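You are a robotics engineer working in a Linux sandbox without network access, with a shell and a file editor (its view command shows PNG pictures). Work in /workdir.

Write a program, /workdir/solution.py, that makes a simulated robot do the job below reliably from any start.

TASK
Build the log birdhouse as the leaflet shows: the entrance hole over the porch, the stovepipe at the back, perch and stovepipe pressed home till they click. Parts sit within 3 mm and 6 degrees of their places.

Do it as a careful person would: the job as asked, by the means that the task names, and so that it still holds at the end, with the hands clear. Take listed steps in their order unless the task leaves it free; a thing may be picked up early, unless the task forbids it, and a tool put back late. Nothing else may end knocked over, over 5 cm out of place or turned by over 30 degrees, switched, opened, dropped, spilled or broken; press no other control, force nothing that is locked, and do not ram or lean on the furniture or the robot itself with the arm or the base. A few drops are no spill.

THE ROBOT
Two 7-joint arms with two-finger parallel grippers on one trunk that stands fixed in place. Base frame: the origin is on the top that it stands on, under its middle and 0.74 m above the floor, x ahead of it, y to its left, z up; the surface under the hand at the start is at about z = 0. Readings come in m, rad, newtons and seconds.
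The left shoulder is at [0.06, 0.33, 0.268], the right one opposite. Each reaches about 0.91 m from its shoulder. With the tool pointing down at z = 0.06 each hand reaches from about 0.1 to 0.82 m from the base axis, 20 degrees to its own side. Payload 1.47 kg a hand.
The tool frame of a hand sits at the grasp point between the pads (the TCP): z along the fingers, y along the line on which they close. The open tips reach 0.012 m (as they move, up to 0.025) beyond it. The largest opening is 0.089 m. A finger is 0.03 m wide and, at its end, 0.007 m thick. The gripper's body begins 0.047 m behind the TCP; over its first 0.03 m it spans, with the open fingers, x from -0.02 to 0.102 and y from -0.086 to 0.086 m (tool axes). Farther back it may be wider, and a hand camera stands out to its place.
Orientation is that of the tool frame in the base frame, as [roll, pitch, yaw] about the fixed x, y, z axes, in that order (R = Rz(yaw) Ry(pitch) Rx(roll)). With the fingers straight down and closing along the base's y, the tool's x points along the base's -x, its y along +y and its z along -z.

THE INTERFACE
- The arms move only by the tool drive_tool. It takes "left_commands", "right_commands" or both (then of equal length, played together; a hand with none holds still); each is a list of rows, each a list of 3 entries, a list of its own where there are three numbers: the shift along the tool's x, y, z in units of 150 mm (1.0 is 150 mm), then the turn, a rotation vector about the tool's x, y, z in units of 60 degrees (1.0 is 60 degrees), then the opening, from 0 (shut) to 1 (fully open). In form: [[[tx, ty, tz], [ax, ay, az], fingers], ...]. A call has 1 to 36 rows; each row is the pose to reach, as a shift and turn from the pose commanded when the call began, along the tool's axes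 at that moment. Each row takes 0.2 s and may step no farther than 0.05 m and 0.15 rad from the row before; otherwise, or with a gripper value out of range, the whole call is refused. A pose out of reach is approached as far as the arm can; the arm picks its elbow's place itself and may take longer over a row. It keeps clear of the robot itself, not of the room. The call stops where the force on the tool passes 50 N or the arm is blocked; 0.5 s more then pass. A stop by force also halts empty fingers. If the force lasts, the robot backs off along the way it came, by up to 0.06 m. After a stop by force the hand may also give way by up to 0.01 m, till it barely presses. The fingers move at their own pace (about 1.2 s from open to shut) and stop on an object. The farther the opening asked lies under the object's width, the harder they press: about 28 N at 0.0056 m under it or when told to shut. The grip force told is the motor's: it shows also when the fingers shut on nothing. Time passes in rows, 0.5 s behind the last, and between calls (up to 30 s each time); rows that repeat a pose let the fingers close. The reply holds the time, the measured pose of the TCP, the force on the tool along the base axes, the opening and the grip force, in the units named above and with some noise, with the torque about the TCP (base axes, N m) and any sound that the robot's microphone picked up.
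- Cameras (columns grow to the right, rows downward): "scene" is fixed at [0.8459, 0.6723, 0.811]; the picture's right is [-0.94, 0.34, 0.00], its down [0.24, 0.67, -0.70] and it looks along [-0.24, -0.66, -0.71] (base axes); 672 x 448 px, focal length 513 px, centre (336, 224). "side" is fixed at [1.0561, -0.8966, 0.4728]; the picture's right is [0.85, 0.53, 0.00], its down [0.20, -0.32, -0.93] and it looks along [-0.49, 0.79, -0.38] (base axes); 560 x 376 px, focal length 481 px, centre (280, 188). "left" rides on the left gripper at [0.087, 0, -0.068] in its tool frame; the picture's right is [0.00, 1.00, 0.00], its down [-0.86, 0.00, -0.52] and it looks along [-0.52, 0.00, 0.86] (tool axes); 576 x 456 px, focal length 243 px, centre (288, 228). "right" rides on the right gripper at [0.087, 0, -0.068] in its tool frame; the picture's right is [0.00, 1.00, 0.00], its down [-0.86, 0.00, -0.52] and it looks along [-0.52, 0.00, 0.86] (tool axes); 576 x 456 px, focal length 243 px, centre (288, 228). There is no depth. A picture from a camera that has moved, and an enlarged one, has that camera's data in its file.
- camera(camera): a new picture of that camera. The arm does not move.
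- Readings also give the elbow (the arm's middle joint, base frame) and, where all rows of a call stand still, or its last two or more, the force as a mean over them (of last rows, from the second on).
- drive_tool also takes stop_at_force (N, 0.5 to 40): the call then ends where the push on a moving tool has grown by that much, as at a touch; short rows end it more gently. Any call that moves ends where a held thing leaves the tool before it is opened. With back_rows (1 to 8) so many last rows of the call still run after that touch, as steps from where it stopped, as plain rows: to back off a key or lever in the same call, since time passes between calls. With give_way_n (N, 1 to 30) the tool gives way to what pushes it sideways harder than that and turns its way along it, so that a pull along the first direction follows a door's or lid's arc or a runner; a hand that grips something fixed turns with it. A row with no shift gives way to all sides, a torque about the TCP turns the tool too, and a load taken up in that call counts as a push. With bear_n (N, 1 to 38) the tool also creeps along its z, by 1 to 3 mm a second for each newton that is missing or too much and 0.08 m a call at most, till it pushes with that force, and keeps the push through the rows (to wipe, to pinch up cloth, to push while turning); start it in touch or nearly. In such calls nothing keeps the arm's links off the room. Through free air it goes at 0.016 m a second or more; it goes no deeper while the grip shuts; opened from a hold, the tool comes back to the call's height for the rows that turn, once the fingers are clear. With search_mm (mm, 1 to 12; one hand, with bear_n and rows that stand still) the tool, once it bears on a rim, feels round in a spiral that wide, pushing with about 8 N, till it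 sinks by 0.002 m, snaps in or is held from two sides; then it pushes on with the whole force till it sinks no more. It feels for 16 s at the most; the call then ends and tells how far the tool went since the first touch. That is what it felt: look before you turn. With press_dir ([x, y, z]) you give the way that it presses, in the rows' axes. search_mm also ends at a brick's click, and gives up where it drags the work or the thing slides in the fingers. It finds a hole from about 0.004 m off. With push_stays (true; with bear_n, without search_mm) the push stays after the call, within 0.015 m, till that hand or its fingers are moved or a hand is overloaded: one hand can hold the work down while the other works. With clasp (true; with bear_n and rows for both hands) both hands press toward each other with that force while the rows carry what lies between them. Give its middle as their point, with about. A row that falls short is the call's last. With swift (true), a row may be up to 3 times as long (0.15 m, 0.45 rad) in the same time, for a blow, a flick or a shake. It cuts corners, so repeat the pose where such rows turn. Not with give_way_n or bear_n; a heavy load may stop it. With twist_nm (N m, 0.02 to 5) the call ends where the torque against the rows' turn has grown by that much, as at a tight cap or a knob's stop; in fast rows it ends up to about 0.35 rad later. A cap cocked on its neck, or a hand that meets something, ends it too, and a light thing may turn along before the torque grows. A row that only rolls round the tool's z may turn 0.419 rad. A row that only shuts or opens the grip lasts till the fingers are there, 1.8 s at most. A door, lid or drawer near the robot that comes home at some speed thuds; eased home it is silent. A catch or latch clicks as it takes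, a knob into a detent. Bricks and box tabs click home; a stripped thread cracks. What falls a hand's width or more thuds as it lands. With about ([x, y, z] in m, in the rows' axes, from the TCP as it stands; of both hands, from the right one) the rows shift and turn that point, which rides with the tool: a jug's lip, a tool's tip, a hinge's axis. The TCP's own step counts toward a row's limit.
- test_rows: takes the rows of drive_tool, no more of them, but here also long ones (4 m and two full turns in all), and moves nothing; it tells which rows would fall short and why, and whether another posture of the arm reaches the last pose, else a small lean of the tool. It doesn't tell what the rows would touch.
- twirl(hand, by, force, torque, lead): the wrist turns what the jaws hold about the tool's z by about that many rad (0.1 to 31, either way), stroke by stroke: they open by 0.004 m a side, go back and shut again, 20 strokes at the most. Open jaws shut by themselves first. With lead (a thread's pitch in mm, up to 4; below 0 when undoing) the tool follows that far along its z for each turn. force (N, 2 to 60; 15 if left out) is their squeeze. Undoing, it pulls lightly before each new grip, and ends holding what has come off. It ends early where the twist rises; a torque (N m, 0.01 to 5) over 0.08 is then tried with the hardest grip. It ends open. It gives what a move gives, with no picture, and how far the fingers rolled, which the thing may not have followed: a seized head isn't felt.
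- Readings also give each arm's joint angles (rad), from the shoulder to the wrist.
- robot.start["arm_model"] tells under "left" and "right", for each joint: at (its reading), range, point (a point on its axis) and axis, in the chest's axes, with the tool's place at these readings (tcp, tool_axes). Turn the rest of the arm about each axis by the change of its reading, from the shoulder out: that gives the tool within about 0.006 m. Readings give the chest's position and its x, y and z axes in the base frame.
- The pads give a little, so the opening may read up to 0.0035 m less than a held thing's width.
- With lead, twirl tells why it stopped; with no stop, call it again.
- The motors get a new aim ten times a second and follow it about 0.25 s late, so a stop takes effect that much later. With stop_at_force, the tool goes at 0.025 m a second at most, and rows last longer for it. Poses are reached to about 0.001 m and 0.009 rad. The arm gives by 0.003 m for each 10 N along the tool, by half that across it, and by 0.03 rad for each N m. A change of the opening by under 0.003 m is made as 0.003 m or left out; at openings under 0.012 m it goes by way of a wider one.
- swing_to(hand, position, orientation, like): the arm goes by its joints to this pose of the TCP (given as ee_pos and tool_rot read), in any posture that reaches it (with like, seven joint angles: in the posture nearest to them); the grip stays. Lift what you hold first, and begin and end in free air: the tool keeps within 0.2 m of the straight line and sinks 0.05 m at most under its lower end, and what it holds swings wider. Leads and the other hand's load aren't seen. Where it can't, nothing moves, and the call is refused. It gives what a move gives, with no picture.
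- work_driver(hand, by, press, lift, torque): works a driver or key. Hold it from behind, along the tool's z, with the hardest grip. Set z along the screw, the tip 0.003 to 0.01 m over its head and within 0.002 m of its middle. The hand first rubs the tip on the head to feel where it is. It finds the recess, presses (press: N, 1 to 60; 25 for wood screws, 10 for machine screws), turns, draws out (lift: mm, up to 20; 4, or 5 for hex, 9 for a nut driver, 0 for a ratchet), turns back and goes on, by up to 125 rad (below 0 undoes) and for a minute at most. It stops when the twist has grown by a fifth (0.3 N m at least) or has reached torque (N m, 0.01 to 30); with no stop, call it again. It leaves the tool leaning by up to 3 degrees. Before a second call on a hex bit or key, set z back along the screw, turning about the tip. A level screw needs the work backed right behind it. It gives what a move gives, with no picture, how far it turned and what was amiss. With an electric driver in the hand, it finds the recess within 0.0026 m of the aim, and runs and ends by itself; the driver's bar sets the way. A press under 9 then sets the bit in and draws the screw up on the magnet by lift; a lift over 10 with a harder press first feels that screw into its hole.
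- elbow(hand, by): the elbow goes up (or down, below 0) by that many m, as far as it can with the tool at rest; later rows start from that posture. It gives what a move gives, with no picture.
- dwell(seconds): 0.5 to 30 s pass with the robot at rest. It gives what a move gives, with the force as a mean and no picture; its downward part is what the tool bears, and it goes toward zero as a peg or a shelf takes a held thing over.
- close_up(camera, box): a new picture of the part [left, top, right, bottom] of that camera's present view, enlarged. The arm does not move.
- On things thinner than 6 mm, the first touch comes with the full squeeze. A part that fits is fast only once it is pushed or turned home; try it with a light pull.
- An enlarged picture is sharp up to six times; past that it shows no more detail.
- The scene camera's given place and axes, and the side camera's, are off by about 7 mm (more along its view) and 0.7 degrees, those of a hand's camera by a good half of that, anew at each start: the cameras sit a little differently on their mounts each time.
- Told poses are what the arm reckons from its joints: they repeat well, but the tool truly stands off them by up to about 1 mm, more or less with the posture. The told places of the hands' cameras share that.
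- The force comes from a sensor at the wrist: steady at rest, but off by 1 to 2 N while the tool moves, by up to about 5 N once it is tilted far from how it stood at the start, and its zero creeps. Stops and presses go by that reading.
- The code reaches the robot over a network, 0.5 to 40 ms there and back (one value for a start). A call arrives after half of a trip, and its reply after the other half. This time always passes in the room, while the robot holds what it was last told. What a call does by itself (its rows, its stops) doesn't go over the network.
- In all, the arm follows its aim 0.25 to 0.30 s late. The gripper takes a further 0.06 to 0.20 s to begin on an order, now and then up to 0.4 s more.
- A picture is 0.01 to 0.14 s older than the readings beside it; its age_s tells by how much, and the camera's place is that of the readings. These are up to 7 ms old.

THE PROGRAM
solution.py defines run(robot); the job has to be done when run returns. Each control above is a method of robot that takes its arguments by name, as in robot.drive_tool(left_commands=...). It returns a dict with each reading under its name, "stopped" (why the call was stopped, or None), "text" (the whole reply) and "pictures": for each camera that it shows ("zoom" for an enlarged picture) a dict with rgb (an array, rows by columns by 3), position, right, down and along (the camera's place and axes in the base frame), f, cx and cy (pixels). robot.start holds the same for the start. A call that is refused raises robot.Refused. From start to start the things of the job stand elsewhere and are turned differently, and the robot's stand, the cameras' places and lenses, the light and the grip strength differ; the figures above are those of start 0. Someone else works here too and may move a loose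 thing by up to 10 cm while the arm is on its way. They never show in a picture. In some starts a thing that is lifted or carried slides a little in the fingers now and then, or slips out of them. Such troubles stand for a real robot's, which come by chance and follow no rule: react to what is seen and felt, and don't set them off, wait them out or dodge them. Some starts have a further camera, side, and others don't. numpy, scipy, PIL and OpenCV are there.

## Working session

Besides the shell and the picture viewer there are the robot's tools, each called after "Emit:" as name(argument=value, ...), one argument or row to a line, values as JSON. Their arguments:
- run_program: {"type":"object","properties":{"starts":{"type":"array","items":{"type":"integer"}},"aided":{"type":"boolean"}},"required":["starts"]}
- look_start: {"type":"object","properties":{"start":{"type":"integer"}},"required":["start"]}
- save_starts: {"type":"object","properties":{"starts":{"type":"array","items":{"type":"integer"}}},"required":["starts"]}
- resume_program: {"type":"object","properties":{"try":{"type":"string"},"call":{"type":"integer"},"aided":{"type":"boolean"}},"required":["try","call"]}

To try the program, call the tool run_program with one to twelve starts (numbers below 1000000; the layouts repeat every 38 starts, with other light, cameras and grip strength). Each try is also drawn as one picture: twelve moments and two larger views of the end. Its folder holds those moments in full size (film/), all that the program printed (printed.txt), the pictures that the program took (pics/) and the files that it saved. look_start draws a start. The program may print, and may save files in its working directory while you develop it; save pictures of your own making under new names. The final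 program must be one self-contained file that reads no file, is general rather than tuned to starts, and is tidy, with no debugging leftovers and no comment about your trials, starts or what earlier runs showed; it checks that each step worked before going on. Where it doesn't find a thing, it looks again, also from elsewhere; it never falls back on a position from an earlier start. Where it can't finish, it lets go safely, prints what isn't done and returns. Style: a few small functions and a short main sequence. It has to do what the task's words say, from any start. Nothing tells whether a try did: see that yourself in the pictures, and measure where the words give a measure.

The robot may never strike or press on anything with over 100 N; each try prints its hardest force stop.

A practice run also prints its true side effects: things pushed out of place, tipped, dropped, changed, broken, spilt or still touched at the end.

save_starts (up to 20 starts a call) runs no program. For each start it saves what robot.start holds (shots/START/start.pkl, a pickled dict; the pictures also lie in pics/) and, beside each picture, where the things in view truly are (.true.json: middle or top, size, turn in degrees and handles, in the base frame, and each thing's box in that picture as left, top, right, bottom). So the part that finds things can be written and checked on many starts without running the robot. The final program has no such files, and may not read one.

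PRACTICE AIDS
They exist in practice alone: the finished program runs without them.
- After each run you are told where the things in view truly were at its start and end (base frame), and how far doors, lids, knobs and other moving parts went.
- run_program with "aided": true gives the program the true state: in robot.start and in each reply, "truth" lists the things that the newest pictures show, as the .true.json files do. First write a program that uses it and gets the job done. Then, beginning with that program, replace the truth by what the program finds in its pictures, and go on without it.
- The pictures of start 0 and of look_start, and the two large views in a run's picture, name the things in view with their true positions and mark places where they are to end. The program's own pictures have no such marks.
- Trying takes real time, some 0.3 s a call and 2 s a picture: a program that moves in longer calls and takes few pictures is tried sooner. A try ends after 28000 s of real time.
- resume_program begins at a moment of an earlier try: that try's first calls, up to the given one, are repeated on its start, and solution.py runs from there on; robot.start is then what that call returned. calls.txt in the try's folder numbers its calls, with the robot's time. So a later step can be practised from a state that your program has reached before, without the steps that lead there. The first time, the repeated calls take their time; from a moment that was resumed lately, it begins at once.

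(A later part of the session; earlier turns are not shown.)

```bash
cd /workdir && cat src/f_build.py dev/log.py build.py ed.py
```

```text
# ---------------------------------------------------------------- choosing the next move

def havens(bench, part, count, shunning=()):
    """For each way round, the roomiest few places on the board to set the part down: pairs of cost and pose."""
    taken = (relief(bench.others(part)) > 0) | (np.abs(bench.floor - bench.base.pose[2, 3] + 11) > 1)
    room = cv2.distanceTransform(np.uint8(~taken), cv2.DIST_L2, 3)
    places, found = level(np.arange(390, 680, 10), np.arange(-420, 421, 10), 0).reshape(-1, 3), []
    for yaw in range(0, 360, 30):
        around = room[cells_of(places[:, None] + carry(turn('z', yaw), part_skin(part.kind, 9)))].min(1)
        cost = (3 * ramp(around, 40, 8) + ramp(places[:, 0], 560, 680) + 1e3 * (around < 8)
                + norm(places[:, :2] - part.pose[:2, 3], axis=1) / 300)
        for spot in shunning:
            cost += 6 * ramp(norm(places[:, :2] - spot[:2, 3], axis=1), 200, 100)
        for _ in range(count):
            best = cost.argmin()
            if cost[best] < 1e3:
                found.append((cost[best], bench.lying(part, *places[best, :2], yaw)))
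            cost += 1e3 * (norm(places - places[best], axis=1) < 70)
    return sorted(found, key=lambda haven: haven[0])


def set_downs(kind, places):
    """The poses in which a hand may leave a part at these places; a log may be left rolled."""
    rolls = (0, 30, -30, 55, -55) if kind == 'log' else (0,)
    return [(cost + abs(angle) / 8 + drop / 2, shift(z=drop) @ pose @ turn('x', angle))
            for cost, pose in places for angle in rolls for drop in (0, 4)]


def detour(bench, part, goals, limit):
    """The best move, if any, to a place from which the part can be taken to its goal."""
    clutter, places = bench.clutter(part), []
    if not can_grip(bench.arms, part, clutter):
        return None
    for cost, pose in havens(bench, part, 3):
        onward = cheapest(bench.arms, Part(part.kind, pose), goals, clutter, min([12] + [c + 2 - cost for c, _ in places]))
        if onward:
            places.append((cost + onward.cost, pose))
    places.sort(key=lambda place: place[0])
    return cheapest(bench.arms, part, set_downs(part.kind, places[:4]), clutter, limit) if places else None


def clear_way(bench, part, seat):
    """A move, if any, that takes away a loose part which keeps the hand from this one or from its seat."""
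    stuck = not can_grip(bench.arms, part, bench.clutter(part))
    spot = part.pose if stuck else seat
    near = sorted((norm(carry(other.pose, part_skin(other.kind, 9)) - spot[:3, 3], axis=1).min(), index, other)
                  for index, other in enumerate(bench.loose()) if other is not part)
    near = [other for distance, _, other in near if distance < 110]
    if stuck and not can_grip(bench.arms, part, bench.clutter(part, *near)):
        return None
    for other in sorted(near, key=lambda other: stuck and not can_grip(bench.arms, part, bench.clutter(part, other))):
        places = havens(bench, other, 1, (part.pose, seat))[:6]
        move = places and cheapest(bench.arms, other, set_downs(other.kind, places), bench.clutter(other))
        if move:
            return move
    return None


def next_move(bench, parts, seat):
    """A move that seats one of the parts, or else one that prepares for that; None if no grasp serves."""
    parts = sorted(parts, key=lambda part: norm(part.pose[:2, 3] - seat[:2, 3]))
    goals, move = seats(parts[0].kind, seat), None
    for part in parts:
        move = cheapest(bench.arms, part, goals, bench.clutter(part), move.cost if move else 30) or move
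        if move and move.cost < 3.5:
            break
    if move:
        move.final = True
    for part in parts:
        if not move or (move.final and move.cost > 9):
            move = detour(bench, part, goals, move.cost + 1 if move else 30) or move
    for part in parts:
        move = move or clear_way(bench, part, seat)
    return move


# ---------------------------------------------------------------- handling parts

def confirm(bench, part, arm, planned):
    """Makes sure that the part is still where the move was planned for."""
    if not bench.refine(part, [arm.picture()]):
        bench.lose(part)
    distance, angle = apart(planned, part.pose)
    if bench.lost or distance > 4 or angle > 6:
        raise Trouble(f'the {part.kind} is not where it was')


def fetch(bench, move):
    """Grips the part and lifts it a little. A sill is widest at the bottom, so the fingertips feel for the board."""
    arm, part, planned = move.arm, move.part, move.part.pose
    bench.travel(arm, part.pose @ move.grasp @ shift(z=-BACK), opening=move.opening)
    confirm(bench, part, arm, planned)
    arm.slide(part.pose @ move.grasp @ shift(z=-BACK), rest=2)
    confirm(bench, part, arm, planned)
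    tool, deeper, bench.handling = part.pose @ move.grasp, 3 * (part.kind == 'sill'), move
    if arm.feel(tool @ shift(z=-4), 6) > 1 or arm.feel(tool @ shift(z=deeper), 4, 1) > 2 + deeper:
        raise Trouble(f'the fingers met something beside the {part.kind}')
    arm.grip(0)
    check_grip(move)
    arm.move(arm.rows(arm.aim, shift(z=12) @ tool, 4), rest=2)
    measure_grasp(move)


def gripping(move):
    return move.arm.opening == 0 and -7 < move.arm.gap - GRIPS[move.part.kind][0] < 2.5


def check_grip(move):
    if not gripping(move):
        raise Trouble(f'the {move.part.kind} is not in the fingers')


SLIPS = [np.zeros(6)] + [np.eye(6)[k] * size * sign for k, size in ((0, 4), (0, 9), (2, 4), (4, 5), (4, 12))
                         for sign in (1, -1)]


def measure_grasp(move):
    """Sees how the part sits in the fingers."""
    check_grip(move)
    arm, shape = move.arm, move.part.shape
    view = arm.picture()
    pose = view.tool @ inv(move.grasp)
    closing = move.grasp[:3, 1] * (0, 1, 1) / norm(move.grasp[1:3, 1])
    place = (move.grasp @ shift(z=18))[0, 3], 0, GRIPS[move.part.kind][1]
    axes = frame(place, np.transpose([(1, 0, 0), closing, np.cross((1, 0, 0), closing)]))
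    spread = np.array([3, 0.4, 2, 6 if move.part.kind in ('log', 'sill') else 0.3, 3, 0.3])
    kept = align(shape, pose, [view], spread * (0.3, 1, 0.3, 1, 0.3, 1), (3, 2, 1.5), axes)
    slipped = max((align(shape, pose @ axes @ twist(slip) @ inv(axes), [view], spread, reaches, axes)
                   for slip in SLIPS for reaches in ((12, 8, 5, 3, 2), (5, 3, 2))),
                  key=lambda pose: evidence(shape, pose, [view]))
    move.part.pose = slipped if evidence(shape, slipped, [view]) > evidence(shape, kept, [view]) + 7 else kept
    seen = marks(shape, move.part.pose, [view])
    if len(seen) > 40 and seen.mean() < 0.4:
        raise Trouble(f'the {move.part.kind} sits oddly in the fingers')
    move.grasp = inv(move.part.pose) @ view.tool


def hold_over(bench, move, height):
    """Brings the part to this height over its goal, checking how it sits in the fingers."""
    arm, pose, width = move.arm, shift(z=height) @ move.goal, GRIPS[move.part.kind][0]
    if norm(arm.aim[:2, 3] - (pose @ move.grasp)[:2, 3]) > 15 or apart(arm.aim, pose @ move.grasp)[1] > 5:
        bench.travel(arm, pose @ move.grasp, move)
    else:
        arm.slide(pose @ move.grasp, rest=2)
    for _ in range(4):
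        measure_grasp(move)
        if np.isinf(bench.clutter(move.part).cost(arm, (shift(z=6) @ move.goal @ move.grasp)[None], width, width + 2)[0]):
            raise Trouble(f'the {move.part.kind} has slipped too far in the fingers')
        distance, angle = apart(move.part.pose, pose)
        arm.slide(pose @ move.grasp, rest=2)
        if distance < 2.5 and angle < 2:
            break


def lower(move):
    """Lowers the part till it rests. Returns how high over its goal that is."""
    tool = move.goal @ move.grasp
    if move.arm.feel(shift(z=4) @ tool, 10) < 2:
        move.arm.feel(shift(z=-2.5) @ tool, 4, 1)
    return move.arm.tool[2, 3] - tool[2, 3]


def let_go(bench, move):
    move.arm.grip(max(move.arm.gap, GRIPS[move.part.kind][0]) + 6)
    bench.handling = None
    move.arm.slide(move.arm.aim @ shift(z=-BACK), rest=2)


def set_down(bench, move):
    """Sets the part down on the board, or the roof on the gables."""
    hold_over(bench, move, 20)
    if lower(move) > 6:
        raise Trouble(f'the {move.part.kind} met something on its way down')
    let_go(bench, move)
    move.part.pose = move.goal


ALONG = [(0, 0), (2, 0), (-2, 0), (0, 1.6), (0, -1.6), (4, 0), (-4, 0)]
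AROUND = [(0, 0)] + [(r * np.cos(a), r * np.sin(a)) for r, step in ((1.5, 6), (3, 3)) for a in CIRCLE[::step]]


def thread(bench, move):
    """Lowers a log or gable over its two pins."""
    tips = bench.base.pose[2, 3] + 81 + (0 if move.part.kind == 'sill' else 5.25) - move.goal[2, 3]
    for nudge in ALONG:
        hold_over(bench, move, tips + 11)
        move.arm.slide(move.goal @ shift(*nudge, tips + 10) @ move.grasp)
        if move.arm.feel(move.goal @ shift(*nudge, tips - 6) @ move.grasp, 3.5, 1.5) < 1.5:
            break
    else:
        raise Trouble(f'the {move.part.kind} did not go over the pins')
    move.goal = move.goal @ shift(*nudge)
    if lower(move) > 7:
        raise Trouble(f'the {move.part.kind} did not go all the way down')
    let_go(bench, move)


def plug(bench, move):
    """Starts the perch in its hole, or the stovepipe on its peg."""
    hold_over(bench, move, 14)
    move.arm.clicked = False
    for nudge in AROUND:
        move.arm.slide(shift(*nudge, 13) @ move.goal @ move.grasp, rest=1)
        check_grip(move)
        if move.arm.feel(shift(*nudge, 0) @ move.goal @ move.grasp, 6, 1) < 5:
            return let_go(bench, move)
    raise Trouble(f'the {move.part.kind} did not find its place')


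def press_home(bench, arm, part):
    """Presses on the top of the perch or the stovepipe with the fingertips till it clicks."""
    top = carry(part.pose, part_skin(part.kind, 9))[:, 2].max() + fingertip(0)
    tools = np.array([shift(*part.pose[:2, 3], top) @ turn('z', yaw) @ DOWN for yaw in range(0, 360, 30)])
    tool = tools[bench.clutter(part).cost(arm, tools, 2, 4).argmin()]
    bench.travel(arm, shift(z=20) @ tool, opening=0)
    arm.slide(shift(z=12) @ tool, rest=2)
    arm.feel(shift(z=-4) @ tool, 4, 1)
    for force in (12, 20, 28, 38):
        if arm.clicked or arm.press(force):
            break
    arm.slide(shift(z=BACK) @ tool, rest=2)


def back_out(bench):
    """Ends a move that went wrong. A part that is still in the fingers is set down on the board."""
    move = bench.handling
    if move and gripping(move):
        width = GRIPS[move.part.kind][0]
        places = set_downs(move.part.kind, havens(bench, move.part, 2))
        tools = np.array([pose @ move.grasp for _, pose in places])
        costs = bench.clutter(move.part).cost(move.arm, tools, width, width + 6) + [cost for cost, _ in places]
        move.goal = places[costs.argmin()][1]
        bench.travel(move.arm, shift(z=20) @ move.goal @ move.grasp, move)
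        lower(move)
    if move:
        move.part.pose = move.arm.aim @ inv(move.grasp)
        let_go(bench, move)
        bench.lose(move.part)


# ---------------------------------------------------------------- the job

def candidates(bench, name):
    """The loose parts that may go in next. Gables are told apart by the hole, the roof's ends by the peg."""
    kind = name.split()[-1]
    parts = [part for part in bench.loose() if part.kind == kind]
    if kind == 'gable' and len(parts) == 2:
        return [max(parts, key=lambda gable: rim_support(gable, bench.side_views(gable)))]
    if kind == 'roof' and parts:
        parts[0].pose = fit('roof', parts[0].pose, bench.side_views(parts[0]))
    if not parts:
        raise Trouble(f'the {name} was not found')
    return parts


def advance(bench, name, seat):
    """Makes one move toward putting the named part in. Returns whether it is in."""
    if bench.lost or name.split()[-1] in bench.missing():
        bench.find_missing()
    move = next_move(bench, candidates(bench, name), seat)
    if not move:
        raise Trouble(f'the fingers cannot get at the {name}')
    fetch(bench, move)
    if not move.final:
        set_down(bench, move)
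        return False
    {'roof': set_down, 'perch': plug, 'stovepipe': plug}.get(move.part.kind, thread)(bench, move)
    move.part.pose, move.part.placed = seat, True
    pose = check_seat(bench, move)
    if move.part.kind == 'roof':
        move.part.pose = pose
    if move.part.kind in ('perch', 'stovepipe'):
        press_home(bench, move.arm, move.part)
    return True


def check_seat(bench, move):
    view = move.arm.picture()
    view.cover(bench.others(move.part))
    return align(move.part.shape, move.part.pose, [view], (2, 2, 2, 2, 2, 2))


def install(bench, name, seat):
    for _ in range(8):
        try:
            back_out(bench)
            if advance(bench, name, seat):
                return
        except Trouble as trouble:
            print(f'{name}: {trouble}')
    raise Trouble(f'the {name} could not be put in')


def run(robot):
    bench = Bench(robot)
    get_to_know(bench)
    for name, seat in STEPS:
        install(bench, name, bench.bed(name).pose @ seat)
    bench.park()
import os,time,traceback,pickle
np.set_printoptions(precision=1,suppress=True,linewidth=170)
_S={'n':0,'clock':0,'calls':0,'t0':time.time()}
_F=open('log.txt','w')
def _p(*a): print('%4d %4.0fs'%(_S['calls'],_S['clock']),*a,flush=True,file=_F)
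def _draw(v,items,tag):
    im=v.rgb[...,::-1].astype(np.uint8).copy()
    for sh,T in items:
        for a in outline(v,sh,T):
            for p in a[2]: cv2.circle(im,tuple(np.round(p*16).astype(int).tolist()),9,(255,255,0),-1,cv2.LINE_AA,4)
    cv2.imwrite('d%04d_%s.jpg'%(_S['calls'],tag),im)
class _Rec:
    def __init__(s,robot): s.r=robot;s.start=robot.start;s.Refused=robot.Refused
    def __getattr__(s,k):
        def f(**kw):
            r=getattr(s.r,k)(**kw);_S['calls']+=1;_S['clock']=r.get('clock',_S['clock'])
            for key in r:
                if 'leant' in key: _p('   !!',key,r['left_joint angles' if 'left' in key else 'right_joint angles']);_S['leant']=_S.get('leant',0)+1
                if 'heard' in key: _p('   !!',key,r[key])
            if r.get('stopped') and 'as much as was asked' not in r['stopped']: _p('   stop:',r['stopped'][11:75])
            if k=='drive_tool' and 'out of reach' in r['text']: _p('   text:',' | '.join(l for l in r['text'].split('\n') if not l.startswith(('left_','right_','chest','clock')))[:500])
            return r
        return f
def _wrap(owner,name,after):
    get=(lambda:owner[name]) if isinstance(owner,dict) else (lambda:getattr(owner,name))
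    f=get()
    def g(*a,**k):
        pre=after(None,None,*a,**k)
        try: r=f(*a,**k)
        except Trouble as e:
            after(pre or (),e,*a,**k);raise
        after(pre or (),r,*a,**k);return r
    owner.__setitem__(name,g) if isinstance(owner,dict) else setattr(owner,name,g)
def _pic(pre,r,arm):
    if pre is not None: _S['view']=r;_S.setdefault('views',[]).append((_S['calls'],arm.name,r.told,r.gap))
def _refine(pre,r,b,part,views):
    if pre is None: return (part.pose,)
    if _S.get('quiet'): return
    _p(' refine',part.kind,r,'sup %.2f'%support(part.shape,part.pose,views),untwist(inv(pre[0])@part.pose),'z %.1f roll %.0f'%(part.pose[2,3],roll(part.pose)));_draw(views[-1],[(part.shape,part.pose)],'refine')
def _mg(pre,r,move,*a):
    if pre is None: return (move.grasp,)
    if move.final and r is None and norm(move.part.pose[:2,3]-move.goal[:2,3])<6:
        B=_S['bench'].bed(move.part.kind);v=_S['view'];v.cover([p for p in _S['bench'].parts if p.placed and p is not B]+[move.part])
        T=align(B.shape,B.pose,[v],(1.5,1.5,.1,.1,.1,.5),(4,3,2));_p('  bed',(T-B.pose)[:2,3],len(marks(B.shape,T,[v])),'%.2f'%support(B.shape,T,[v]));v.cover([])
    v=_S['view'];_p(' inhand',r,'gap %.1f'%move.arm.gap,'sup %.2f'%support(move.part.shape,move.part.pose,[v]),'slip',untwist(pre[0]@inv(move.grasp)),'vs goal',untwist(inv(move.goal)@move.part.pose));_draw(v,[(move.part.shape,move.part.pose)],'hand')
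def _feel(pre,r,arm,goal,*a,**k):
    if pre is not None: _p(' feel',a,'short %.1f'%r if not isinstance(r,Trouble) else r,arm.tool[:3,3]-goal[:3,3],'F',arm.force)
def _fetch(pre,r,b,m):
    if pre is None:
        T=m.part.pose@m.grasp;U=m.goal@m.grasp
        _p('FETCH' if m.final else 'DETOUR',m.part.kind,m.arm.name,'cost %.1f'%m.cost,'at',m.part.pose[:3,3],'to',m.goal[:3,3],'tilt %.0f/%.0f'%(np.degrees(np.arccos(np.clip(-T[2,2],-1,1))),np.degrees(np.arccos(np.clip(-U[2,2],-1,1)))),'G',m.grasp[:3,3],'open',m.opening,'real %.0f'%(time.time()-_S['t0']))
    else: _p(' fetched',r,'gap %.1f'%m.arm.gap,'q3 %.2f'%m.arm.joints[2])
def _lose(pre,r,b,part):
    if pre is None: _p('LOSE',part.kind,part.pose[:3,3]);_draw(_S['view'],[(part.shape,part.pose)],'lose')
def _fm(pre,r,b,*a):
    _S['quiet']=pre is None
    if pre is not None: _p('FOUND; missing',b.missing(),[(p.kind[:2],*p.pose[:3,3].round().astype(int).tolist(),round(roll(p.pose))) for p in b.parts if p not in pre])
    else: return list(b.parts)
def _rim(pre,r,g,views):
    if pre is not None: _p(' rim %.2f'%r,g.pose[:2,3])
def _install(pre,r,b,*a):
    if pre is None:
        _S['bench']=b
        pickle.dump(dict(base=b.base.pose,fixed=[(p.kind,p.pose) for p in b.fixed],parts=[(p.kind,p.pose,p.placed) for p in b.parts],working=b.working and b.working.name,
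            arms={x.name:(x.lens,x.offset,x.board_colour,x.aim,x.opening,x.gap) for x in b.arms},views=_S['views']),open('state%04d.pkl'%_S['calls'],'wb'))
        _p('STEP',a[0])
def _cs(pre,r,b,m):
    if pre is not None: v=_S['view'];_p(' seat',untwist(inv(m.part.pose)@r),'sup %.2f'%support(m.part.shape,r,[v]));_draw(v,[(m.part.shape,r)],'seat')
def print(*a,_print=print,**k):
    if not k: _p('PRINT',*a)
    _print(*a,**k)
def _sl(pre,r,arm,goal,*a,**k):
    if pre is not None and TRACK: _p('  slide',arm.tool[:3,3]-goal[:3,3],untwist(arm.tool@inv(goal))[3:])
def _pr(pre,r,arm,*a,**k):
    if pre is not None: _p(' press',a,r,arm.tool[:3,3],arm.force)
TRACK=0
_wrap(Arm,'slide',_sl);_wrap(Arm,'press',_pr)
_G=globals();_wrap(_G,'check_seat',_cs)
_wrap(Arm,'picture',_pic);_wrap(Bench,'refine',_refine);_wrap(_G,'measure_grasp',_mg);_wrap(Arm,'feel',_feel);_wrap(_G,'fetch',_fetch);_wrap(Bench,'lose',_lose);_wrap(Bench,'find_missing',_fm);_wrap(_G,'rim_support',_rim);_wrap(_G,'install',_install)
_run=run
def run(robot):
    try: _run(_Rec(robot))
    except Exception: traceback.print_exc(file=_F);print(traceback.format_exc()[-100:])
    print('END real %.0f'%(time.time()-_S['t0']),'leant',_S.get('leant',0))
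import sys,glob
src=''.join(open(f).read() for f in sorted(glob.glob('/workdir/src/*.py')))
open('/workdir/sol.py','w').write(src)
for t in sys.argv[1:]: src+='\n'+open(f'/workdir/dev/{t}.py').read()
open('/workdir/solution.py','w').write(src)
def edit(p,*pairs):
    p='/workdir/'+p;s=open(p).read()
    for a,b in pairs:
        if isinstance(a,tuple): a=s[s.index(a[0]):s.index(a[1],s.index(a[0]))]
        assert s.count(a)==1,(p,a,s.count(a))
        s=s.replace(a,b)
    open(p,'w').write(s)
```

Emit:
run_program(
  starts=[15,2,9,4],
)

```text
start 15: the program ran to its end; ended at 1051 s after 562 calls; force stops 0; side effects: none; picture: runs/019_start15/film.png
truly, at the start (base frame, m): split sill log middle [0.686, 0.0, 0.014], turned 90.0 degrees; split sill log middle [0.634, 0.0, 0.014], turned 90.0 degrees; notched log middle [0.67, -0.2, 0.02], turned 90.0 degrees; notched log middle [0.67, -0.37, 0.02], turned 90.0 degrees; notched log middle [0.616, -0.2, 0.02], turned 90.0 degrees; notched log middle [0.617, -0.397, 0.02], turned 80.0 degrees; notched log middle [0.562, -0.2, 0.02], turned 90.0 degrees; notched log middle [0.562, -0.37, 0.02], turned 90.0 degrees; notched log middle [0.508, -0.2, 0.02], turned 90.0 degrees; notched log middle [0.508, -0.37, 0.02], turned 90.0 degrees; notched log middle [0.454, -0.2, 0.02], turned 90.0 degrees; notched log middle [0.454, -0.37, 0.02], turned 90.0 degrees; notched log middle [0.349, -0.111, 0.011], turned -90.0 degrees; notched log middle [0.4, -0.37, 0.02], turned 90.0 degrees; entrance gable middle [0.465, 0.135, 0.049], turned 180.0 degrees; plain gable middle [0.465, 0.195, 0.049], turned 180.0 degrees
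truly, at the end (base frame, m): split sill log middle [0.686, 0.0, 0.014], turned 90.0 degrees; split sill log middle [0.634, 0.0, 0.014], turned 90.0 degrees; notched log middle [0.67, -0.2, 0.02], turned 90.0 degrees; notched log middle [0.67, -0.37, 0.02], turned 90.0 degrees; notched log middle [0.616, -0.2, 0.02], turned 90.0 degrees; notched log middle [0.617, -0.397, 0.02], turned 81.0 degrees; notched log middle [0.562, -0.2, 0.02], turned 90.0 degrees; notched log middle [0.562, -0.37, 0.02], turned 90.0 degrees; notched log middle [0.508, -0.2, 0.02], turned 90.0 degrees; notched log middle [0.508, -0.37, 0.02], turned 90.0 degrees; notched log middle [0.454, -0.2, 0.02], turned 90.0 degrees; notched log middle [0.454, -0.37, 0.02], turned 90.0 degrees; notched log middle [0.349, -0.111, 0.011], turned -90.0 degrees; notched log middle [0.4, -0.37, 0.02], turned 90.0 degrees; entrance gable middle [0.465, 0.135, 0.049], turned -180.0 degrees; plain gable middle [0.465, 0.195, 0.049], turned -180.0 degrees
perch: the right arm was stopped (out of reach)
perch: the perch is not where it was
perch: the perch was not found
perch: the perch was not found
perch: the perch was not found
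perch: the perch was not found
perch: the perch was not found
perch: the perch was not found
 raise Trouble(f'the {name} could not be put in')
<run_path>.Trouble: the perch could not be put in

END real 888 leant 3

start 2: the program ran to its end; ended at 680 s after 425 calls; force stops 0; side effects: bh log1b is still touched; picture: runs/019_start2/film.png
truly, at the start (base frame, m): split sill log middle [0.686, -0.05, 0.014], turned 90.0 degrees; split sill log middle [0.634, -0.05, 0.014], turned 90.0 degrees; notched log middle [0.67, -0.25, 0.02], turned 90.0 degrees; notched log middle [0.708, -0.417, 0.019], turned -113.0 degrees; notched log middle [0.616, -0.25, 0.02], turned 90.0 degrees; notched log middle [0.616, -0.42, 0.02], turned 90.0 degrees; notched log middle [0.562, -0.25, 0.02], turned 90.0 degrees; notched log middle [0.562, -0.42, 0.02], turned 90.0 degrees; notched log middle [0.508, -0.25, 0.02], turned 90.0 degrees; notched log middle [0.51, -0.445, 0.02], turned -80.0 degrees; notched log middle [0.454, -0.25, 0.02], turned 90.0 degrees; notched log middle [0.451, -0.436, 0.02], turned 92.0 degrees; notched log middle [0.4, -0.25, 0.02], turned 90.0 degrees; notched log middle [0.382, -0.442, 0.02], turned -106.0 degrees; entrance gable middle [0.438, 0.071, 0.049], turned 14.0 degrees; plain gable middle [0.385, 0.168, 0.049], turned -17.0 degrees
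truly, at the end (base frame, m): split sill log middle [0.465, -0.098, 0.026], turned 0.0 degrees; split sill log middle [0.465, -0.002, 0.026], turned 0.0 degrees; notched log middle [0.417, -0.051, 0.054], turned -90.0 degrees; notched log middle [0.466, -0.098, 0.124], turned 1.0 degrees; notched log middle [0.513, -0.05, 0.054], turned 90.0 degrees; notched log middle [0.514, -0.05, 0.076], turned 90.0 degrees; notched log middle [0.465, -0.097, 0.043], turned 1.0 degrees; notched log middle [0.465, -0.002, 0.065], turned -179.0 degrees; notched log middle [0.513, -0.049, 0.032], turned -89.0 degrees; notched log middle [0.465, -0.002, 0.087], turned 0.0 degrees; notched log middle [0.465, -0.001, 0.043], turned 1.0 degrees; notched log middle [0.465, -0.097, 0.065], turned 0.0 degrees; notched log middle [0.417, -0.05, 0.032], turned 91.0 degrees; notched log middle [0.417, -0.05, 0.076], turned -90.0 degrees; entrance gable middle [0.437, 0.071, 0.049], turned 14.0 degrees; plain gable middle [0.384, 0.168, 0.049], turned -17.0 degrees
sill: the sill is not where it was
line 54, in _answer
Refused: it found no way there; nothing moved

END real 905 leant 1

start 9: the program ran to its end; ended at 786 s after 481 calls; force stops 0; side effects: none; picture: runs/019_start9/film.png
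truly, at the start (base frame, m): split sill log middle [0.716, 0.053, 0.012], turned 77.0 degrees; split sill log middle [0.634, -0.05, 0.014], turned 90.0 degrees; notched log middle [0.67, -0.25, 0.02], turned 90.0 degrees; notched log middle [0.67, -0.42, 0.02], turned 90.0 degrees; notched log middle [0.616, -0.25, 0.02], turned 90.0 degrees; notched log middle [0.616, -0.42, 0.02], turned 90.0 degrees; notched log middle [0.562, -0.25, 0.02], turned 90.0 degrees; notched log middle [0.562, -0.42, 0.02], turned 90.0 degrees; notched log middle [0.508, -0.25, 0.02], turned 90.0 degrees; notched log middle [0.508, -0.42, 0.02], turned 90.0 degrees; notched log middle [0.454, -0.25, 0.02], turned 90.0 degrees; notched log middle [0.454, -0.42, 0.02], turned 90.0 degrees; notched log middle [0.4, -0.25, 0.02], turned 90.0 degrees; notched log middle [0.4, -0.42, 0.02], turned 90.0 degrees; entrance gable middle [0.594, 0.113, 0.049], turned 95.0 degrees; plain gable middle [0.418, 0.176, 0.049], turned -178.0 degrees
truly, at the end (base frame, m): split sill log middle [0.464, -0.098, 0.026], turned 0.0 degrees; split sill log middle [0.465, -0.002, 0.026], turned 180.0 degrees; notched log middle [0.513, -0.05, 0.054], turned -90.0 degrees; notched log middle [0.464, -0.002, 0.087], turned -180.0 degrees; notched log middle [0.465, -0.099, 0.043], turned 0.0 degrees; notched log middle [0.417, -0.05, 0.079], turned -90.0 degrees; notched log middle [0.465, -0.002, 0.043], turned 0.0 degrees; notched log middle [0.513, -0.05, 0.076], turned -90.0 degrees; notched log middle [0.513, -0.05, 0.032], turned -90.0 degrees; notched log middle [0.465, -0.097, 0.065], turned 180.0 degrees; notched log middle [0.454, -0.25, 0.02], turned 90.0 degrees; notched log middle [0.465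, -0.001, 0.065], turned -180.0 degrees; notched log middle [0.417, -0.05, 0.032], turned 90.0 degrees; notched log middle [0.417, -0.05, 0.054], turned -90.0 degrees; entrance gable middle [0.594, 0.113, 0.049], turned 95.0 degrees; plain gable middle [0.418, 0.176, 0.049], turned -179.0 degrees
sill: the sill did not go all the way down
log: the log is not where it was
log: the fingers cannot get at the log
log: the fingers cannot get at the log
log: the fingers cannot get at the log
log: the fingers cannot get at the log
log: the fingers cannot get at the log
log: the fingers cannot get at the log
log: the fingers cannot get at the log
log: the fingers cannot get at the log
   raise Trouble(f'the {name} could not be put in')
<run_path>.Trouble: the log could not be put in

END real 1021 leant 0

start 4: the program ran to its end; ended at 702 s after 331 calls; force stops 0; side effects: none; picture: runs/019_start4/film.png
truly, at the start (base frame, m): split sill log middle [0.708, -0.012, 0.014], turned -67.0 degrees; split sill log middle [0.634, -0.05, 0.014], turned 90.0 degrees; notched log middle [0.67, -0.25, 0.02], turned 90.0 degrees; notched log middle [0.743, -0.491, 0.011], turned -92.0 degrees; notched log middle [0.616, -0.25, 0.02], turned 90.0 degrees; notched log middle [0.616, -0.42, 0.02], turned 90.0 degrees; notched log middle [0.562, -0.25, 0.02], turned 90.0 degrees; notched log middle [0.562, -0.42, 0.02], turned 90.0 degrees; notched log middle [0.508, -0.25, 0.02], turned 90.0 degrees; notched log middle [0.508, -0.42, 0.02], turned 90.0 degrees; notched log middle [0.45, -0.228, 0.02], turned -100.0 degrees; notched log middle [0.454, -0.42, 0.02], turned 90.0 degrees; notched log middle [0.4, -0.25, 0.02], turned 90.0 degrees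; notched log middle [0.4, -0.42, 0.02], turned 90.0 degrees; entrance gable middle [0.637, 0.303, 0.049], turned 89.0 degrees; plain gable middle [0.417, 0.169, 0.049], turned 140.0 degrees
truly, at the end (base frame, m): split sill log middle [0.465, -0.098, 0.026], turned -1.0 degrees; split sill log middle [0.465, -0.002, 0.026], turned -1.0 degrees; notched log middle [0.67, -0.25, 0.02], turned 90.0 degrees; notched log middle [0.743, -0.491, 0.011], turned -92.0 degrees; notched log middle [0.513, -0.051, 0.054], turned 90.0 degrees; notched log middle [0.616, -0.42, 0.02], turned 90.0 degrees; notched log middle [0.465, -0.098, 0.043], turned 0.0 degrees; notched log middle [0.417, -0.051, 0.054], turned 90.0 degrees; notched log middle [0.465, -0.002, 0.043], turned -1.0 degrees; notched log middle [0.508, -0.42, 0.02], turned 90.0 degrees; notched log middle [0.513, -0.05, 0.032], turned -91.0 degrees; notched log middle [0.454, -0.42, 0.02], turned 90.0 degrees; notched log middle [0.417, -0.05, 0.032], turned 89.0 degrees; notched log middle [0.4, -0.42, 0.02], turned 90.0 degrees; entrance gable middle [0.637, 0.303, 0.049], turned 89.0 degrees; plain gable middle [0.417, 0.169, 0.049], turned 140.0 degrees
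sill: the sill is not where it was
log: the log is not where it was
log: the log is not where it was
log: the log is not where it was
log: the log is not where it was
log: the log is not where it was
log: the log is not where it was
log: the log is not where it was
log: the fingers cannot get at the log
log: the fingers cannot get at the log
log: the fingers cannot get at the log
log: the fingers cannot get at the log
log: the fingers cannot get at the log
   raise Trouble(f'the {name} could not be put in')
<run_path>.Trouble: the log could not be put in

END real 1121 leant 0
```

```bash
cd /workdir && ls runs/019_start15 | head -20 && cut -c1-220 runs/019_start15/log.txt | head -70
```

```text
calls.txt
d0065_refine.jpg
d0067_refine.jpg
d0072_hand.jpg
d0077_hand.jpg
d0079_hand.jpg
d0097_lose.jpg
d0097_refine.jpg
film
film.png
log.txt
pics
printed.txt
solution.py
state0061.pkl
  61   96s FOUND; missing [] [('lo', 669, -370, 19, 0), ('lo', 561, -370, 19, 0), ('lo', 400, -370, 19, 0), ('lo', 616, -398, 20, 0), ('lo', 453, -370, 19, 0), ('lo', 507, -370, 19, 0), ('lo', 669, -200, 19, 0), ('lo', 6
  61   96s STEP perch
  61   96s FETCH perch right cost 4.7 at [613.9 176.4  16.6] to [564.2   0.1  20. ] tilt 32/55 G [41.  -0.  20.9] open 24 real 146
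  65  133s  refine perch True sup 0.98 [-0.7 -1.   0.3 -0.  -0.  -0.2] z 16.9 roll -0
  67  135s  refine perch True sup 0.89 [ 0.1 -0.1 -0.   0.   0.   0. ] z 16.9 roll -0
  68  137s  feel (6,) short 0.0 [ 0.3 -0.6 -0.4] F [ 0.1 -0.6  0.5]
  69  138s  feel (4, 1) short 0.0 [-0.5 -0.3  0.2] F [ 0.  -0.8  0.1]
  72  141s  inhand None gap 14.7 sup 0.96 slip [ 0.4  0.1 -3.2  0.  -0.9 -0. ] vs goal [   5.7 -168.3  -75.9   39.2   80.6   36.9]
  72  141s  fetched None gap 14.7 q3 -0.05
  77  149s   bed [-0.6  0.2] 182 0.94
  77  149s  inhand None gap 14.7 sup 0.98 slip [-0.3 -0.  -0.1 -0.   0.1  0. ] vs goal [57.6 -1.   1.5  0.1  0.1  0.1]
  78  150s    !! the right upper arm leant on something, up to 6 N [0.244, 1.203, 0.026, 0.778, 0.719, 1.765, 0.876]
  79  150s   bed [-0.3  0.3] 160 0.92
  79  150s  inhand None gap 14.7 sup 0.96 slip [ 0.  -0.  -0.1 -0.   0.  -0. ] vs goal [13.8  0.6 -0.2 -0.1  0.  -0.2]
  82  155s  feel (6, 1) short 8.3 [0.2 0.1 8.3] F [ 0.3 -0.3  1.3]
  84  159s    !! the right upper arm leant on something, up to 5 N [0.241, 1.239, 0.033, 0.728, 0.712, 1.777, 0.874]
  84  159s  feel (6, 1) short 8.3 [0.1 0.1 8.3] F [ 0.2 -0.1  0.7]
  86  162s  feel (6, 1) short 8.5 [0.3 0.  8.5] F [-0.1 -0.6  0.7]
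  88  166s  feel (6, 1) short 7.9 [-0.5 -0.3  7.8] F [-0.1 -0.1  0.2]
  90  170s  feel (6, 1) short 0.0 [0.  0.1 0.2] F [0.2 0.3 0.9]
  92  172s    !! the right upper arm leant on something, up to 5 N [0.195, 1.388, 0.091, 0.438, 0.67, 1.897, 0.963]
  92  172s    text: right hand out of reach, approached as far as the arm can: row 1 (row 1: the arm is stretched; short by 0.008 m and 0.0 rad) | right joints allow a turn about the tool's z of: [2.094, -4.189] | the ri
  92  172s PRINT perch: the right arm was stopped (out of reach)
  92  172s FETCH perch right cost 2.3 at [563.6  -0.2  33.8] to [564.2   0.1  20. ] tilt 45/45 G [37.   3.5 19.7] open 24 real 223
  97  184s  refine perch False sup 0.33 [-0.1  0.2  0.5 -0.  -0.1 -0.2] z 33.7 roll -77
  97  184s LOSE perch [563.9  -0.7  33.7]
  97  184s  fetched the perch is not where it was gap 23.7 q3 0.04
  97  184s PRINT perch: the perch is not where it was
 185  349s FOUND; missing ['perch'] []
 185  349s PRINT perch: the perch was not found
 260  491s FOUND; missing ['perch'] []
 260  491s PRINT perch: the perch was not found
 335  633s FOUND; missing ['perch'] []
 335  633s PRINT perch: the perch was not found
 412  776s FOUND; missing ['perch'] []
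 412  776s PRINT perch: the perch was not found
 487  914s FOUND; missing ['perch'] []
 487  914s PRINT perch: the perch was not found
 562 1051s FOUND; missing ['perch'] []
 562 1051s PRINT perch: the perch was not found
Traceback (most recent call last):
  File "solution.py", line 1410, in run
    try: _run(_Rec(robot))
         ~~~~^^^^^^^^^^^^^
  File "solution.py", line 1326, in run
    install(bench, name, bench.bed(name).pose @ seat)
    ~~~~~~~^^^^^^^^^^^^^^^^^^^^^^^^^^^^^^^^^^^^^^^^^^
  File "solution.py", line 1357, in g
    try: r=f(*a,**k)
           ~^^^^^^^^
  File "solution.py", line 1319, in install
    raise Trouble(f'the {name} could not be put in')
<run_path>.Trouble: the perch could not be put in
 562 1051s PRINT  raise Trouble(f'the {name} could not be put in')
<run_path>.Trouble: the perch could not be put in

 562 1051s PRINT END real 888 leant 3
```

```bash
cd /workdir && cut -c1-200 runs/019_start2/log.txt | tail -45
```

```text
Traceback (most recent call last):
  File "solution.py", line 1410, in run
    try: _run(_Rec(robot))
         ~~~~^^^^^^^^^^^^^
  File "solution.py", line 1326, in run
    install(bench, name, bench.bed(name).pose @ seat)
    ~~~~~~~^^^^^^^^^^^^^^^^^^^^^^^^^^^^^^^^^^^^^^^^^^
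  File "solution.py", line 1357, in g
    try: r=f(*a,**k)
           ~^^^^^^^^
  File "solution.py", line 1315, in install
    if advance(bench, name, seat):
       ~~~~~~~^^^^^^^^^^^^^^^^^^^
  File "solution.py", line 1295, in advance
    {'roof': set_down, 'perch': plug, 'stovepipe': plug}.get(move.part.kind, thread)(bench, move)
    ~~~~~~~~~~~~~~~~~~~~~~~~~~~~~~~~~~~~~~~~~~~~~~~~~~~~~~~~~~~~~~~~~~~~~~~~~~~~~~~~^^^^^^^^^^^^^
  File "solution.py", line 1214, in thread
    hold_over(bench, move, tips + 11)
    ~~~~~~~~~^^^^^^^^^^^^^^^^^^^^^^^^
  File "solution.py", line 1170, in hold_over
    bench.travel(arm, pose @ move.grasp, move)
    ~~~~~~~~~~~~^^^^^^^^^^^^^^^^^^^^^^^^^^^^^^
  File "solution.py", line 879, in travel
    arm.swing(arm.aim)
    ~~~~~~~~~^^^^^^^^^
  File "solution.py", line 622, in swing
    self.read(self.robot.swing_to(hand=self.name, position=((goal[:3, 3] - self.offset - self.skew) / 1000).tolist(),
              ~~~~~~~~~~~~~~~~~~~^^^^^^^^^^^^^^^^^^^^^^^^^^^^^^^^^^^^^^^^^^^^^^^^^^^^^^^^^^^^^^^^^^^^^^^^^^^^^^^^^^^^
  File "solution.py", line 1344, in f
    r=getattr(s.r,k)(**kw);_S['calls']+=1;_S['clock']=r.get('clock',_S['clock'])
Refused: it found no way there; nothing moved
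 424  680s PRINT line 54, in _answer
Refused: it found no way there; nothing moved

 424  680s PRINT END real 905 leant 1
```

```bash
cd /workdir && grep -v "^ *File\|^    \|Traceback" runs/019_start2/log.txt | cut -c1-190 | grep -n "FETCH\|DETOUR\|PRINT\|LOSE\|!!\|stop\|text\|FOUND" | head -50; grep -v "^ *File\|^    \|Traceback" runs/019_start2/log.txt | cut -c1-190 | tail -32 | head -24; tail -8 runs/019_start2/calls.txt | cut -c1-400
```

```text
1:  61   95s FOUND; missing [] [('lo', 510, -445, 18, -1), ('lo', 452, -435, 20, 0), ('lo', 616, -422, 20, 0), ('lo', 382, -441, 20, 0), ('lo', 562, -421, 20, 0), ('lo', 616, -251, 20, 0), ('l
3:  61   95s FETCH perch left cost 2.4 at [601.4  73.8  16.9] to [565.1 -50.1  20. ] tilt 22/65 G [28.8  0.  21.1] open 24 real 146
21:  98  187s    !! heard snap
24:  99  188s FETCH sill right cost 4.8 at [633.2 -50.5   9. ] to [464.9  -2.3  20. ] tilt 0/0 G [-20.    0.   25.6] open 32 real 250
38: 123  230s FETCH sill left cost 5.5 at [688.1 -52.7   9. ] to [465.2 -98.3  20. ] tilt 12/12 G [-6.4  0.  27.4] open 32 real 304
42: 128  241s PRINT sill: the sill is not where it was
43: 128  241s FETCH sill left cost 4.2 at [685.4 -49.8   9. ] to [465.2 -98.3  20. ] tilt 12/12 G [-16.4   0.   27.4] open 32 real 313
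57: 149  271s FETCH log right cost 3.0 at [ 507.4 -249.9   19.6] to [513.1 -50.2  31.4] tilt 8/8 G [-0.  -3.  21.7] open 32 real 359
73: 176  314s FETCH log right cost 1.2 at [ 400.2 -249.8   19.8] to [417.1 -50.5  31.4] tilt 0/0 G [ 0.  -0.  16.9] open 32 real 410
89: 197  343s FETCH log right cost 1.3 at [ 453.5 -249.8   19.8] to [464.9  -2.3  42.3] tilt 0/0 G [ 0.  -0.  19.4] open 32 real 453
105: 218  372s FETCH log right cost 1.0 at [ 561.7 -249.9   19.6] to [465.2 -98.3  42.3] tilt 0/0 G [ 0.   0.  19.4] open 32 real 495
121: 239  403s FETCH log right cost 2.2 at [ 615.5 -250.7   19.6] to [513.1 -50.2  53.2] tilt 15/15 G [14.8  0.  19. ] open 32 real 548
137: 262  435s FETCH log right cost 1.7 at [ 669.4 -251.4   19.7] to [417.1 -50.5  53.2] tilt 0/2 G [-0.   0.5 16.9] open 32 real 593
153: 289  476s FETCH log right cost 1.9 at [ 562.3 -420.8   19.7] to [464.9  -2.3  64.1] tilt 0/0 G [-0.  -0.  19.4] open 32 real 653
169: 315  513s FETCH log right cost 2.3 at [ 451.7 -435.3   19.6] to [465.2 -98.3  64.1] tilt 30/30 G [ 0.9 -0.  19.6] open 32 real 700
185: 338  546s FETCH log right cost 2.3 at [ 615.7 -421.9   19.7] to [513.  -50.2  75. ] tilt 15/15 G [-5.2  0.  21.5] open 32 real 740
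201: 361  577s FETCH log right cost 2.2 at [ 382.4 -441.4   19.8] to [417.  -50.5  75. ] tilt 30/30 G [ 0.9  0.  19.6] open 32 real 776
217: 384  607s FETCH log right cost 2.6 at [ 509.8 -444.9   17.5] to [464.9  -2.3  85.9] tilt 1/1 G [10.  -0.4 19.4] open 32 real 820
233: 410  643s FETCH log right cost 11.5 at [ 708.3 -418.3   18.2] to [465.2 -98.3  85.9] tilt 30/31 G [-15.2  10.9  21.4] open 27 real 879
240: 423  678s    !! the right upper arm leant on something, up to 7 N [-1.335, 0.18, 1.682, 2.47, 0.461, 0.346, 0.141]
242: 424  680s PRINT line 54, in _answer
245: 424  680s PRINT END real 905 leant 1
 381  605s  feel (4, 1) short 2.6 [ 0.1 -0.   2.6] F [-0.1  1.2  0.1]
 384  607s  seat [ 0.4  0.1 -0.5  0.  -0.1 -0.6] sup 0.82
 384  607s STEP log
 384  607s FETCH log right cost 2.6 at [ 509.8 -444.9   17.5] to [464.9  -2.3  85.9] tilt 1/1 G [10.  -0.4 19.4] open 32 real 820
 389  618s  refine log True sup 0.92 [-1.   0.9  2.2  1.1  0.8  0.1] z 19.7 roll -0
 391  619s  refine log True sup 0.96 [ 0.1  0.  -0.7  0.1  0.1  0. ] z 19.0 roll 0
 392  621s  feel (6,) short 0.0 [0.4 0.1 0.3] F [-0.2  1.2 -0.2]
 393  622s  feel (4, 1) short 0.0 [0.3 0.1 0.3] F [-0.3  1.3 -0.2]
 396  625s  inhand None gap 21.9 sup 0.99 slip [ 0.1 -0.1 -0.5 -0.6 -0.3 -0.5] vs goal [-43.4 443.9 -55.5  -0.2   0.1 -80.3]
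 396  625s  fetched None gap 21.9 q3 -0.03
 400  632s   bed [-0.2  0.3] 30 0.39
 400  632s  inhand None gap 21.9 sup 0.93 slip [ 0.   0.  -0.   0.6 -0.  -0.1] vs goal [-0.1  0.1 36.   0.5 -0.  -0.2]
 402  633s   bed [-0.6  0.3] 31 0.46
 402  633s  inhand None gap 21.9 sup 0.94 slip [ 0.  -0.  -0.   0.3 -0.  -0. ] vs goal [-0.1 -0.5 30.6  0.3  0.1  0.3]
 405  638s  feel (3.5, 1.5) short 0.0 [-0.2 -0.   0.1] F [-0.3  1.  -0.5]
 406  639s  feel (10,) short 0.0 [-0.4 -0.1  0.8] F [-0.4  1.  -0.3]
 407  641s  feel (4, 1) short 2.6 [0.1 0.1 2.6] F [-0.7  1.1  1. ]
 410  643s  seat [ 1.8 -0.4  0.5 -0.   0.4 -0.2] sup 0.83
 410  643s STEP log
 410  643s FETCH log right cost 11.5 at [ 708.3 -418.3   18.2] to [465.2 -98.3  85.9] tilt 30/31 G [-15.2  10.9  21.4] open 27 real 879
 415  666s  refine log True sup 0.85 [ 0.8 -0.   0.2  1.4  0.   0.7] z 18.2 roll 8
 417  667s  refine log True sup 0.84 [-0.3  0.3  0.1  1.2  0.1 -0. ] z 18.4 roll 9
 418  669s  feel (6,) short 0.0 [ 0.1 -0.1 -0.5] F [-0.3  1.1  0. ]
 419  671s  feel (4, 1) short 0.0 [-0.2  0.2 -0.4] F [-0.1  1.2 -0.1]
417 667.2 s camera
418 669.4 s drive_tool
419 670.7 s drive_tool
420 671.8 s drive_tool
421 673.4 s drive_tool
422 673.4 s camera
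423 678.3 s drive_tool
424 679.6 s drive_tool
```

```bash
cd /workdir && grep -v "^ *File\|^    \|Traceback" runs/019_start9/log.txt | cut -c1-170 | sed -n 2,75p
```

```text
  61   94s STEP perch
  61   94s FETCH perch left cost 5.8 at [548.5 292.1  16.7] to [565.6 -49.3  20. ] tilt 24/65 G [44.8 -4.1 23.2] open 24 real 147
  66  133s  refine perch True sup 0.98 [ 1.3  0.1  0.1 -0.  -0.  -0. ] z 16.9 roll 0
  68  135s  refine perch True sup 0.93 [ 0.4 -0.1 -0.  -0.   0.  -0.1] z 16.9 roll 0
  69  137s  feel (6,) short 0.0 [-0.1 -0.1 -0.2] F [ 0.1 -0.2  0.3]
  70  138s  feel (4, 1) short 0.0 [ 0.2 -0.6 -0. ] F [-0.2  0.2  0.4]
  73  141s  inhand None gap 14.5 sup 0.93 slip [-2.7  0.3 -1.7  0.   0.1 -0. ] vs goal [  7.2 -76.9 333.   67.   69.6  64.3]
  73  141s  fetched None gap 14.5 q3 -0.07
  78  151s   bed [-0.   0.7] 133 1.00
  78  151s  inhand None gap 14.5 sup 0.93 slip [ 0.1  0.1 -0.3 -0.  -0.2 -0.1] vs goal [63.4 -0.8  1.7 -0.2 -0.  -0.1]
  80  153s   bed [-0.   0.2] 156 0.97
  80  153s  inhand None gap 14.5 sup 0.88 slip [ 0.   0.  -0.  -0.  -0.  -0.1] vs goal [14.3  0.1 -0.7  0.1  0.1 -0.1]
  83  158s  feel (6, 1) short 0.0 [-0.5 -0.1 -0.1] F [0.  0.  0.2]
  86  161s  seat [-0.3 -0.4  0.3 -0.  -0.1 -0. ] sup 0.98
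  92  174s  feel (4, 1) short 4.2 [ 0.4 -0.   4.1] F [ 0.1 -0.2  0.7]
  93  176s  press (12,) False [567.5 -50.9 115. ] [-1.   0.9 11.4]
  94  178s    !! heard snap
  94  178s  press (20,) True [567.9 -50.9 114.3] [-6.   4.8 20.4]
  95  180s STEP sill
  95  180s FETCH sill right cost 4.7 at [633.7 -49.2   9. ] to [465.6  -1.3  20. ] tilt 0/0 G [20.  -0.  25.6] open 32 real 232
 103  195s  refine sill True sup 0.94 [-0.1 -0.9 -0.  -0.   0.  -0. ] z 9.0 roll 0
 105  197s  refine sill True sup 0.78 [-0.3  0.  -0.  -0.   0.  -0. ] z 8.9 roll -0
 106  199s  feel (6,) short 0.0 [ 0.   0.  -0.5] F [ 0.   0.1 -0.2]
 107  201s  feel (4, 1) short 2.9 [-0.1  0.   2.9] F [-0.2 -0.2  0.4]
 110  204s  inhand None gap 22.1 sup 0.92 slip [-0.3 -0.  -1.2  0.3 -0.  -0. ] vs goal [-169.1   48.8   -0.1    0.    -0.7  -89.9]
 110  204s  fetched None gap 22.1 q3 0.00
 114  210s   bed [0.1 0. ] 100 0.96
 114  210s  inhand None gap 22.1 sup 0.92 slip [ 0.  -0.  -0.1  0.4 -0.1 -0.1] vs goal [-0.  -0.1 91.9  0.3  0.1  0.1]
 117  216s  feel (3.5, 1.5) short 0.0 [-0.2  0.1 -0.3] F [-0.1  0.1 -0.5]
 118  219s  feel (10,) short 0.0 [-0.1  0.1  0.1] F [ 0.1  0.1 -0.4]
 119  221s  feel (4, 1) short 0.0 [-0.  -0.1  2.3] F [0.6 0.3 2.6]
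 122  223s  seat [ 0.2 -0.2  0.3 -0.1 -0.2  0.2] sup 0.86
 122  223s STEP sill
 122  223s FETCH sill right cost 8.9 at [715.7  53.5   5.6] to [465.6 -97.3  20. ] tilt 38/40 G [-40.   -0.   27.8] open 32 real 290
 125  229s  refine sill True sup 0.88 [-0.   0.1 -0.1  0.4  0.1 -0.3] z 5.5 roll 9
 127  231s  refine sill True sup 0.82 [-0.  -0.  -0.1  0.7  0.1  0. ] z 5.4 roll 9
 128  233s  feel (6,) short 0.0 [-0.8 -0.3  0.5] F [ 0.2  0.  -0.2]
 129  235s  feel (4, 1) short 2.6 [-0.1 -0.6  2.6] F [ 0.1 -0.1  0.5]
 132  238s  inhand None gap 22.5 sup 0.73 slip [ 7.4 -0.2 -0.8  4.2 -1.9 -0. ] vs goal [251.5 156.9  -3.8  10.8   9.4  76.2]
 132  238s  fetched None gap 22.5 q3 -0.00
 136  250s   bed [ 0.1 -0.6] 175 0.90
 136  250s  inhand None gap 22.5 sup 0.48 slip [ 0.  -0.1  0.   0.1  0.  -0. ] vs goal [-1.3  1.  91.8  0.   0.  -0.4]
 139  255s  feel (3.5, 1.5) short 4.7 [-0.4  0.4  4.7] F [ 0.  -0.1  0.7]
 141  256s   bed [-0.1 -0.8] 175 0.93
 141  256s  inhand None gap 22.5 sup 0.70 slip [ 2.5 -0.2 -0.6 -0.1 -1.5  0.1] vs goal [ 2.2 -0.1 91.8 -0.  -1.4  0.2]
 144  262s  feel (3.5, 1.5) short 3.2 [0.8 0.3 3.1] F [-0.2  0.1  0.4]
 146  263s   bed [-0.2 -0.4] 166 0.92
 146  263s  inhand None gap 22.5 sup 0.60 slip [-0.5  0.   0.2 -0.1 -0.9  0.1] vs goal [-1.2  0.6 92.2 -0.2 -1.1  0.3]
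 149  268s  feel (3.5, 1.5) short 3.1 [ 1.  -0.3  2.9] F [-0.3 -0.1  0.4]
 151  270s   bed [-0.  -0.4] 164 0.93
 151  270s  inhand None gap 22.5 sup 0.78 slip [-2.9 -0.   2.6  0.  -1.7  0. ] vs goal [-3.2 -0.1 94.6  0.2 -1.8 -0.2]
 153  271s   bed [ 0.2 -0.3] 163 0.90
 153  271s  inhand None gap 22.5 sup 0.78 slip [-0.1 -0.1 -0.  -0.2 -0.  -0.1] vs goal [ 0.3  0.3 92.1 -0.3  0.1  0.3]
 156  276s  feel (3.5, 1.5) short 4.2 [-0.  -0.7  4.1] F [-0.3  0.   0.6]
 158  278s   bed [ 0.1 -0.5] 163 0.92
 158  278s  inhand None gap 22.5 sup 0.83 slip [-0.6  0.   1.  -0.2 -1.3  0.1] vs goal [-1.3  0.2 93.3 -0.2 -1.2 -0.1]
 161  282s  feel (3.5, 1.5) short 4.2 [ 0.1 -0.1  4.2] F [-0.1 -0.1  0.4]
 163  284s   bed [ 0.1 -0.5] 161 0.90
 163  284s  inhand None gap 22.1 sup 0.84 slip [-2.5  0.3  1.7 -0.1 -1.1  0.1] vs goal [-2.3  0.6 93.7  0.1 -1.   0. ]
 165  285s   bed [ 0.1 -0.5] 162 0.90
 165  285s  inhand None gap 22.1 sup 0.79 slip [-0.1  0.  -0.1 -0.2  0.1 -0. ] vs goal [-0.   0.1 91.5 -0.3  0.2 -0. ]
 168  291s  feel (3.5, 1.5) short 0.0 [ 0.5 -0.2 -0.2] F [ 0.   0.  -0.1]
 169  294s  feel (10,) short 3.6 [ 0.1 -0.1  3.6] F [-0.3 -0.3  0.5]
 169  294s PRINT sill: the sill did not go all the way down
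 173  303s  feel (10,) short 0.0 [0.5 0.5 0.6] F [-0.3  0.  -0.1]
 174  305s  feel (4, 1) short 2.6 [0.  0.1 2.6] F [-0.5  0.2  0.4]
 176  308s LOSE sill [470.1  90.1   9.1]
 187  328s FOUND; missing [] [('si', 466, 90, 9, 0)]
 187  328s FETCH sill left cost 1.0 at [466.3  90.1   9. ] to [465.6 -97.3  20. ] tilt 0/0 G [ 0.   0.  26.9] open 32 real 436
 189  337s  refine sill True sup 0.80 [ 0.2  0.3  0.  -0.   0.   0.1] z 9.0 roll -0
 191  338s  refine sill True sup 0.78 [ 0.2 -0.3 -0.  -0.  -0.   0.2] z 9.0 roll -0
 192  340s  feel (6,) short 0.0 [-0.1 -0.1 -0.2] F [0.  0.  0.4]
 193  343s  feel (4, 1) short 0.7 [-0.3 -0.2  0.5] F [-0.4  0.2  0.5]
 196  346s  inhand None gap 22.1 sup 0.89 slip [-0.2 -0.   0.2  0.6  0.6  0. ] vs goal [  0.3 187.8   0.9   0.6   0.7   0.1]
```

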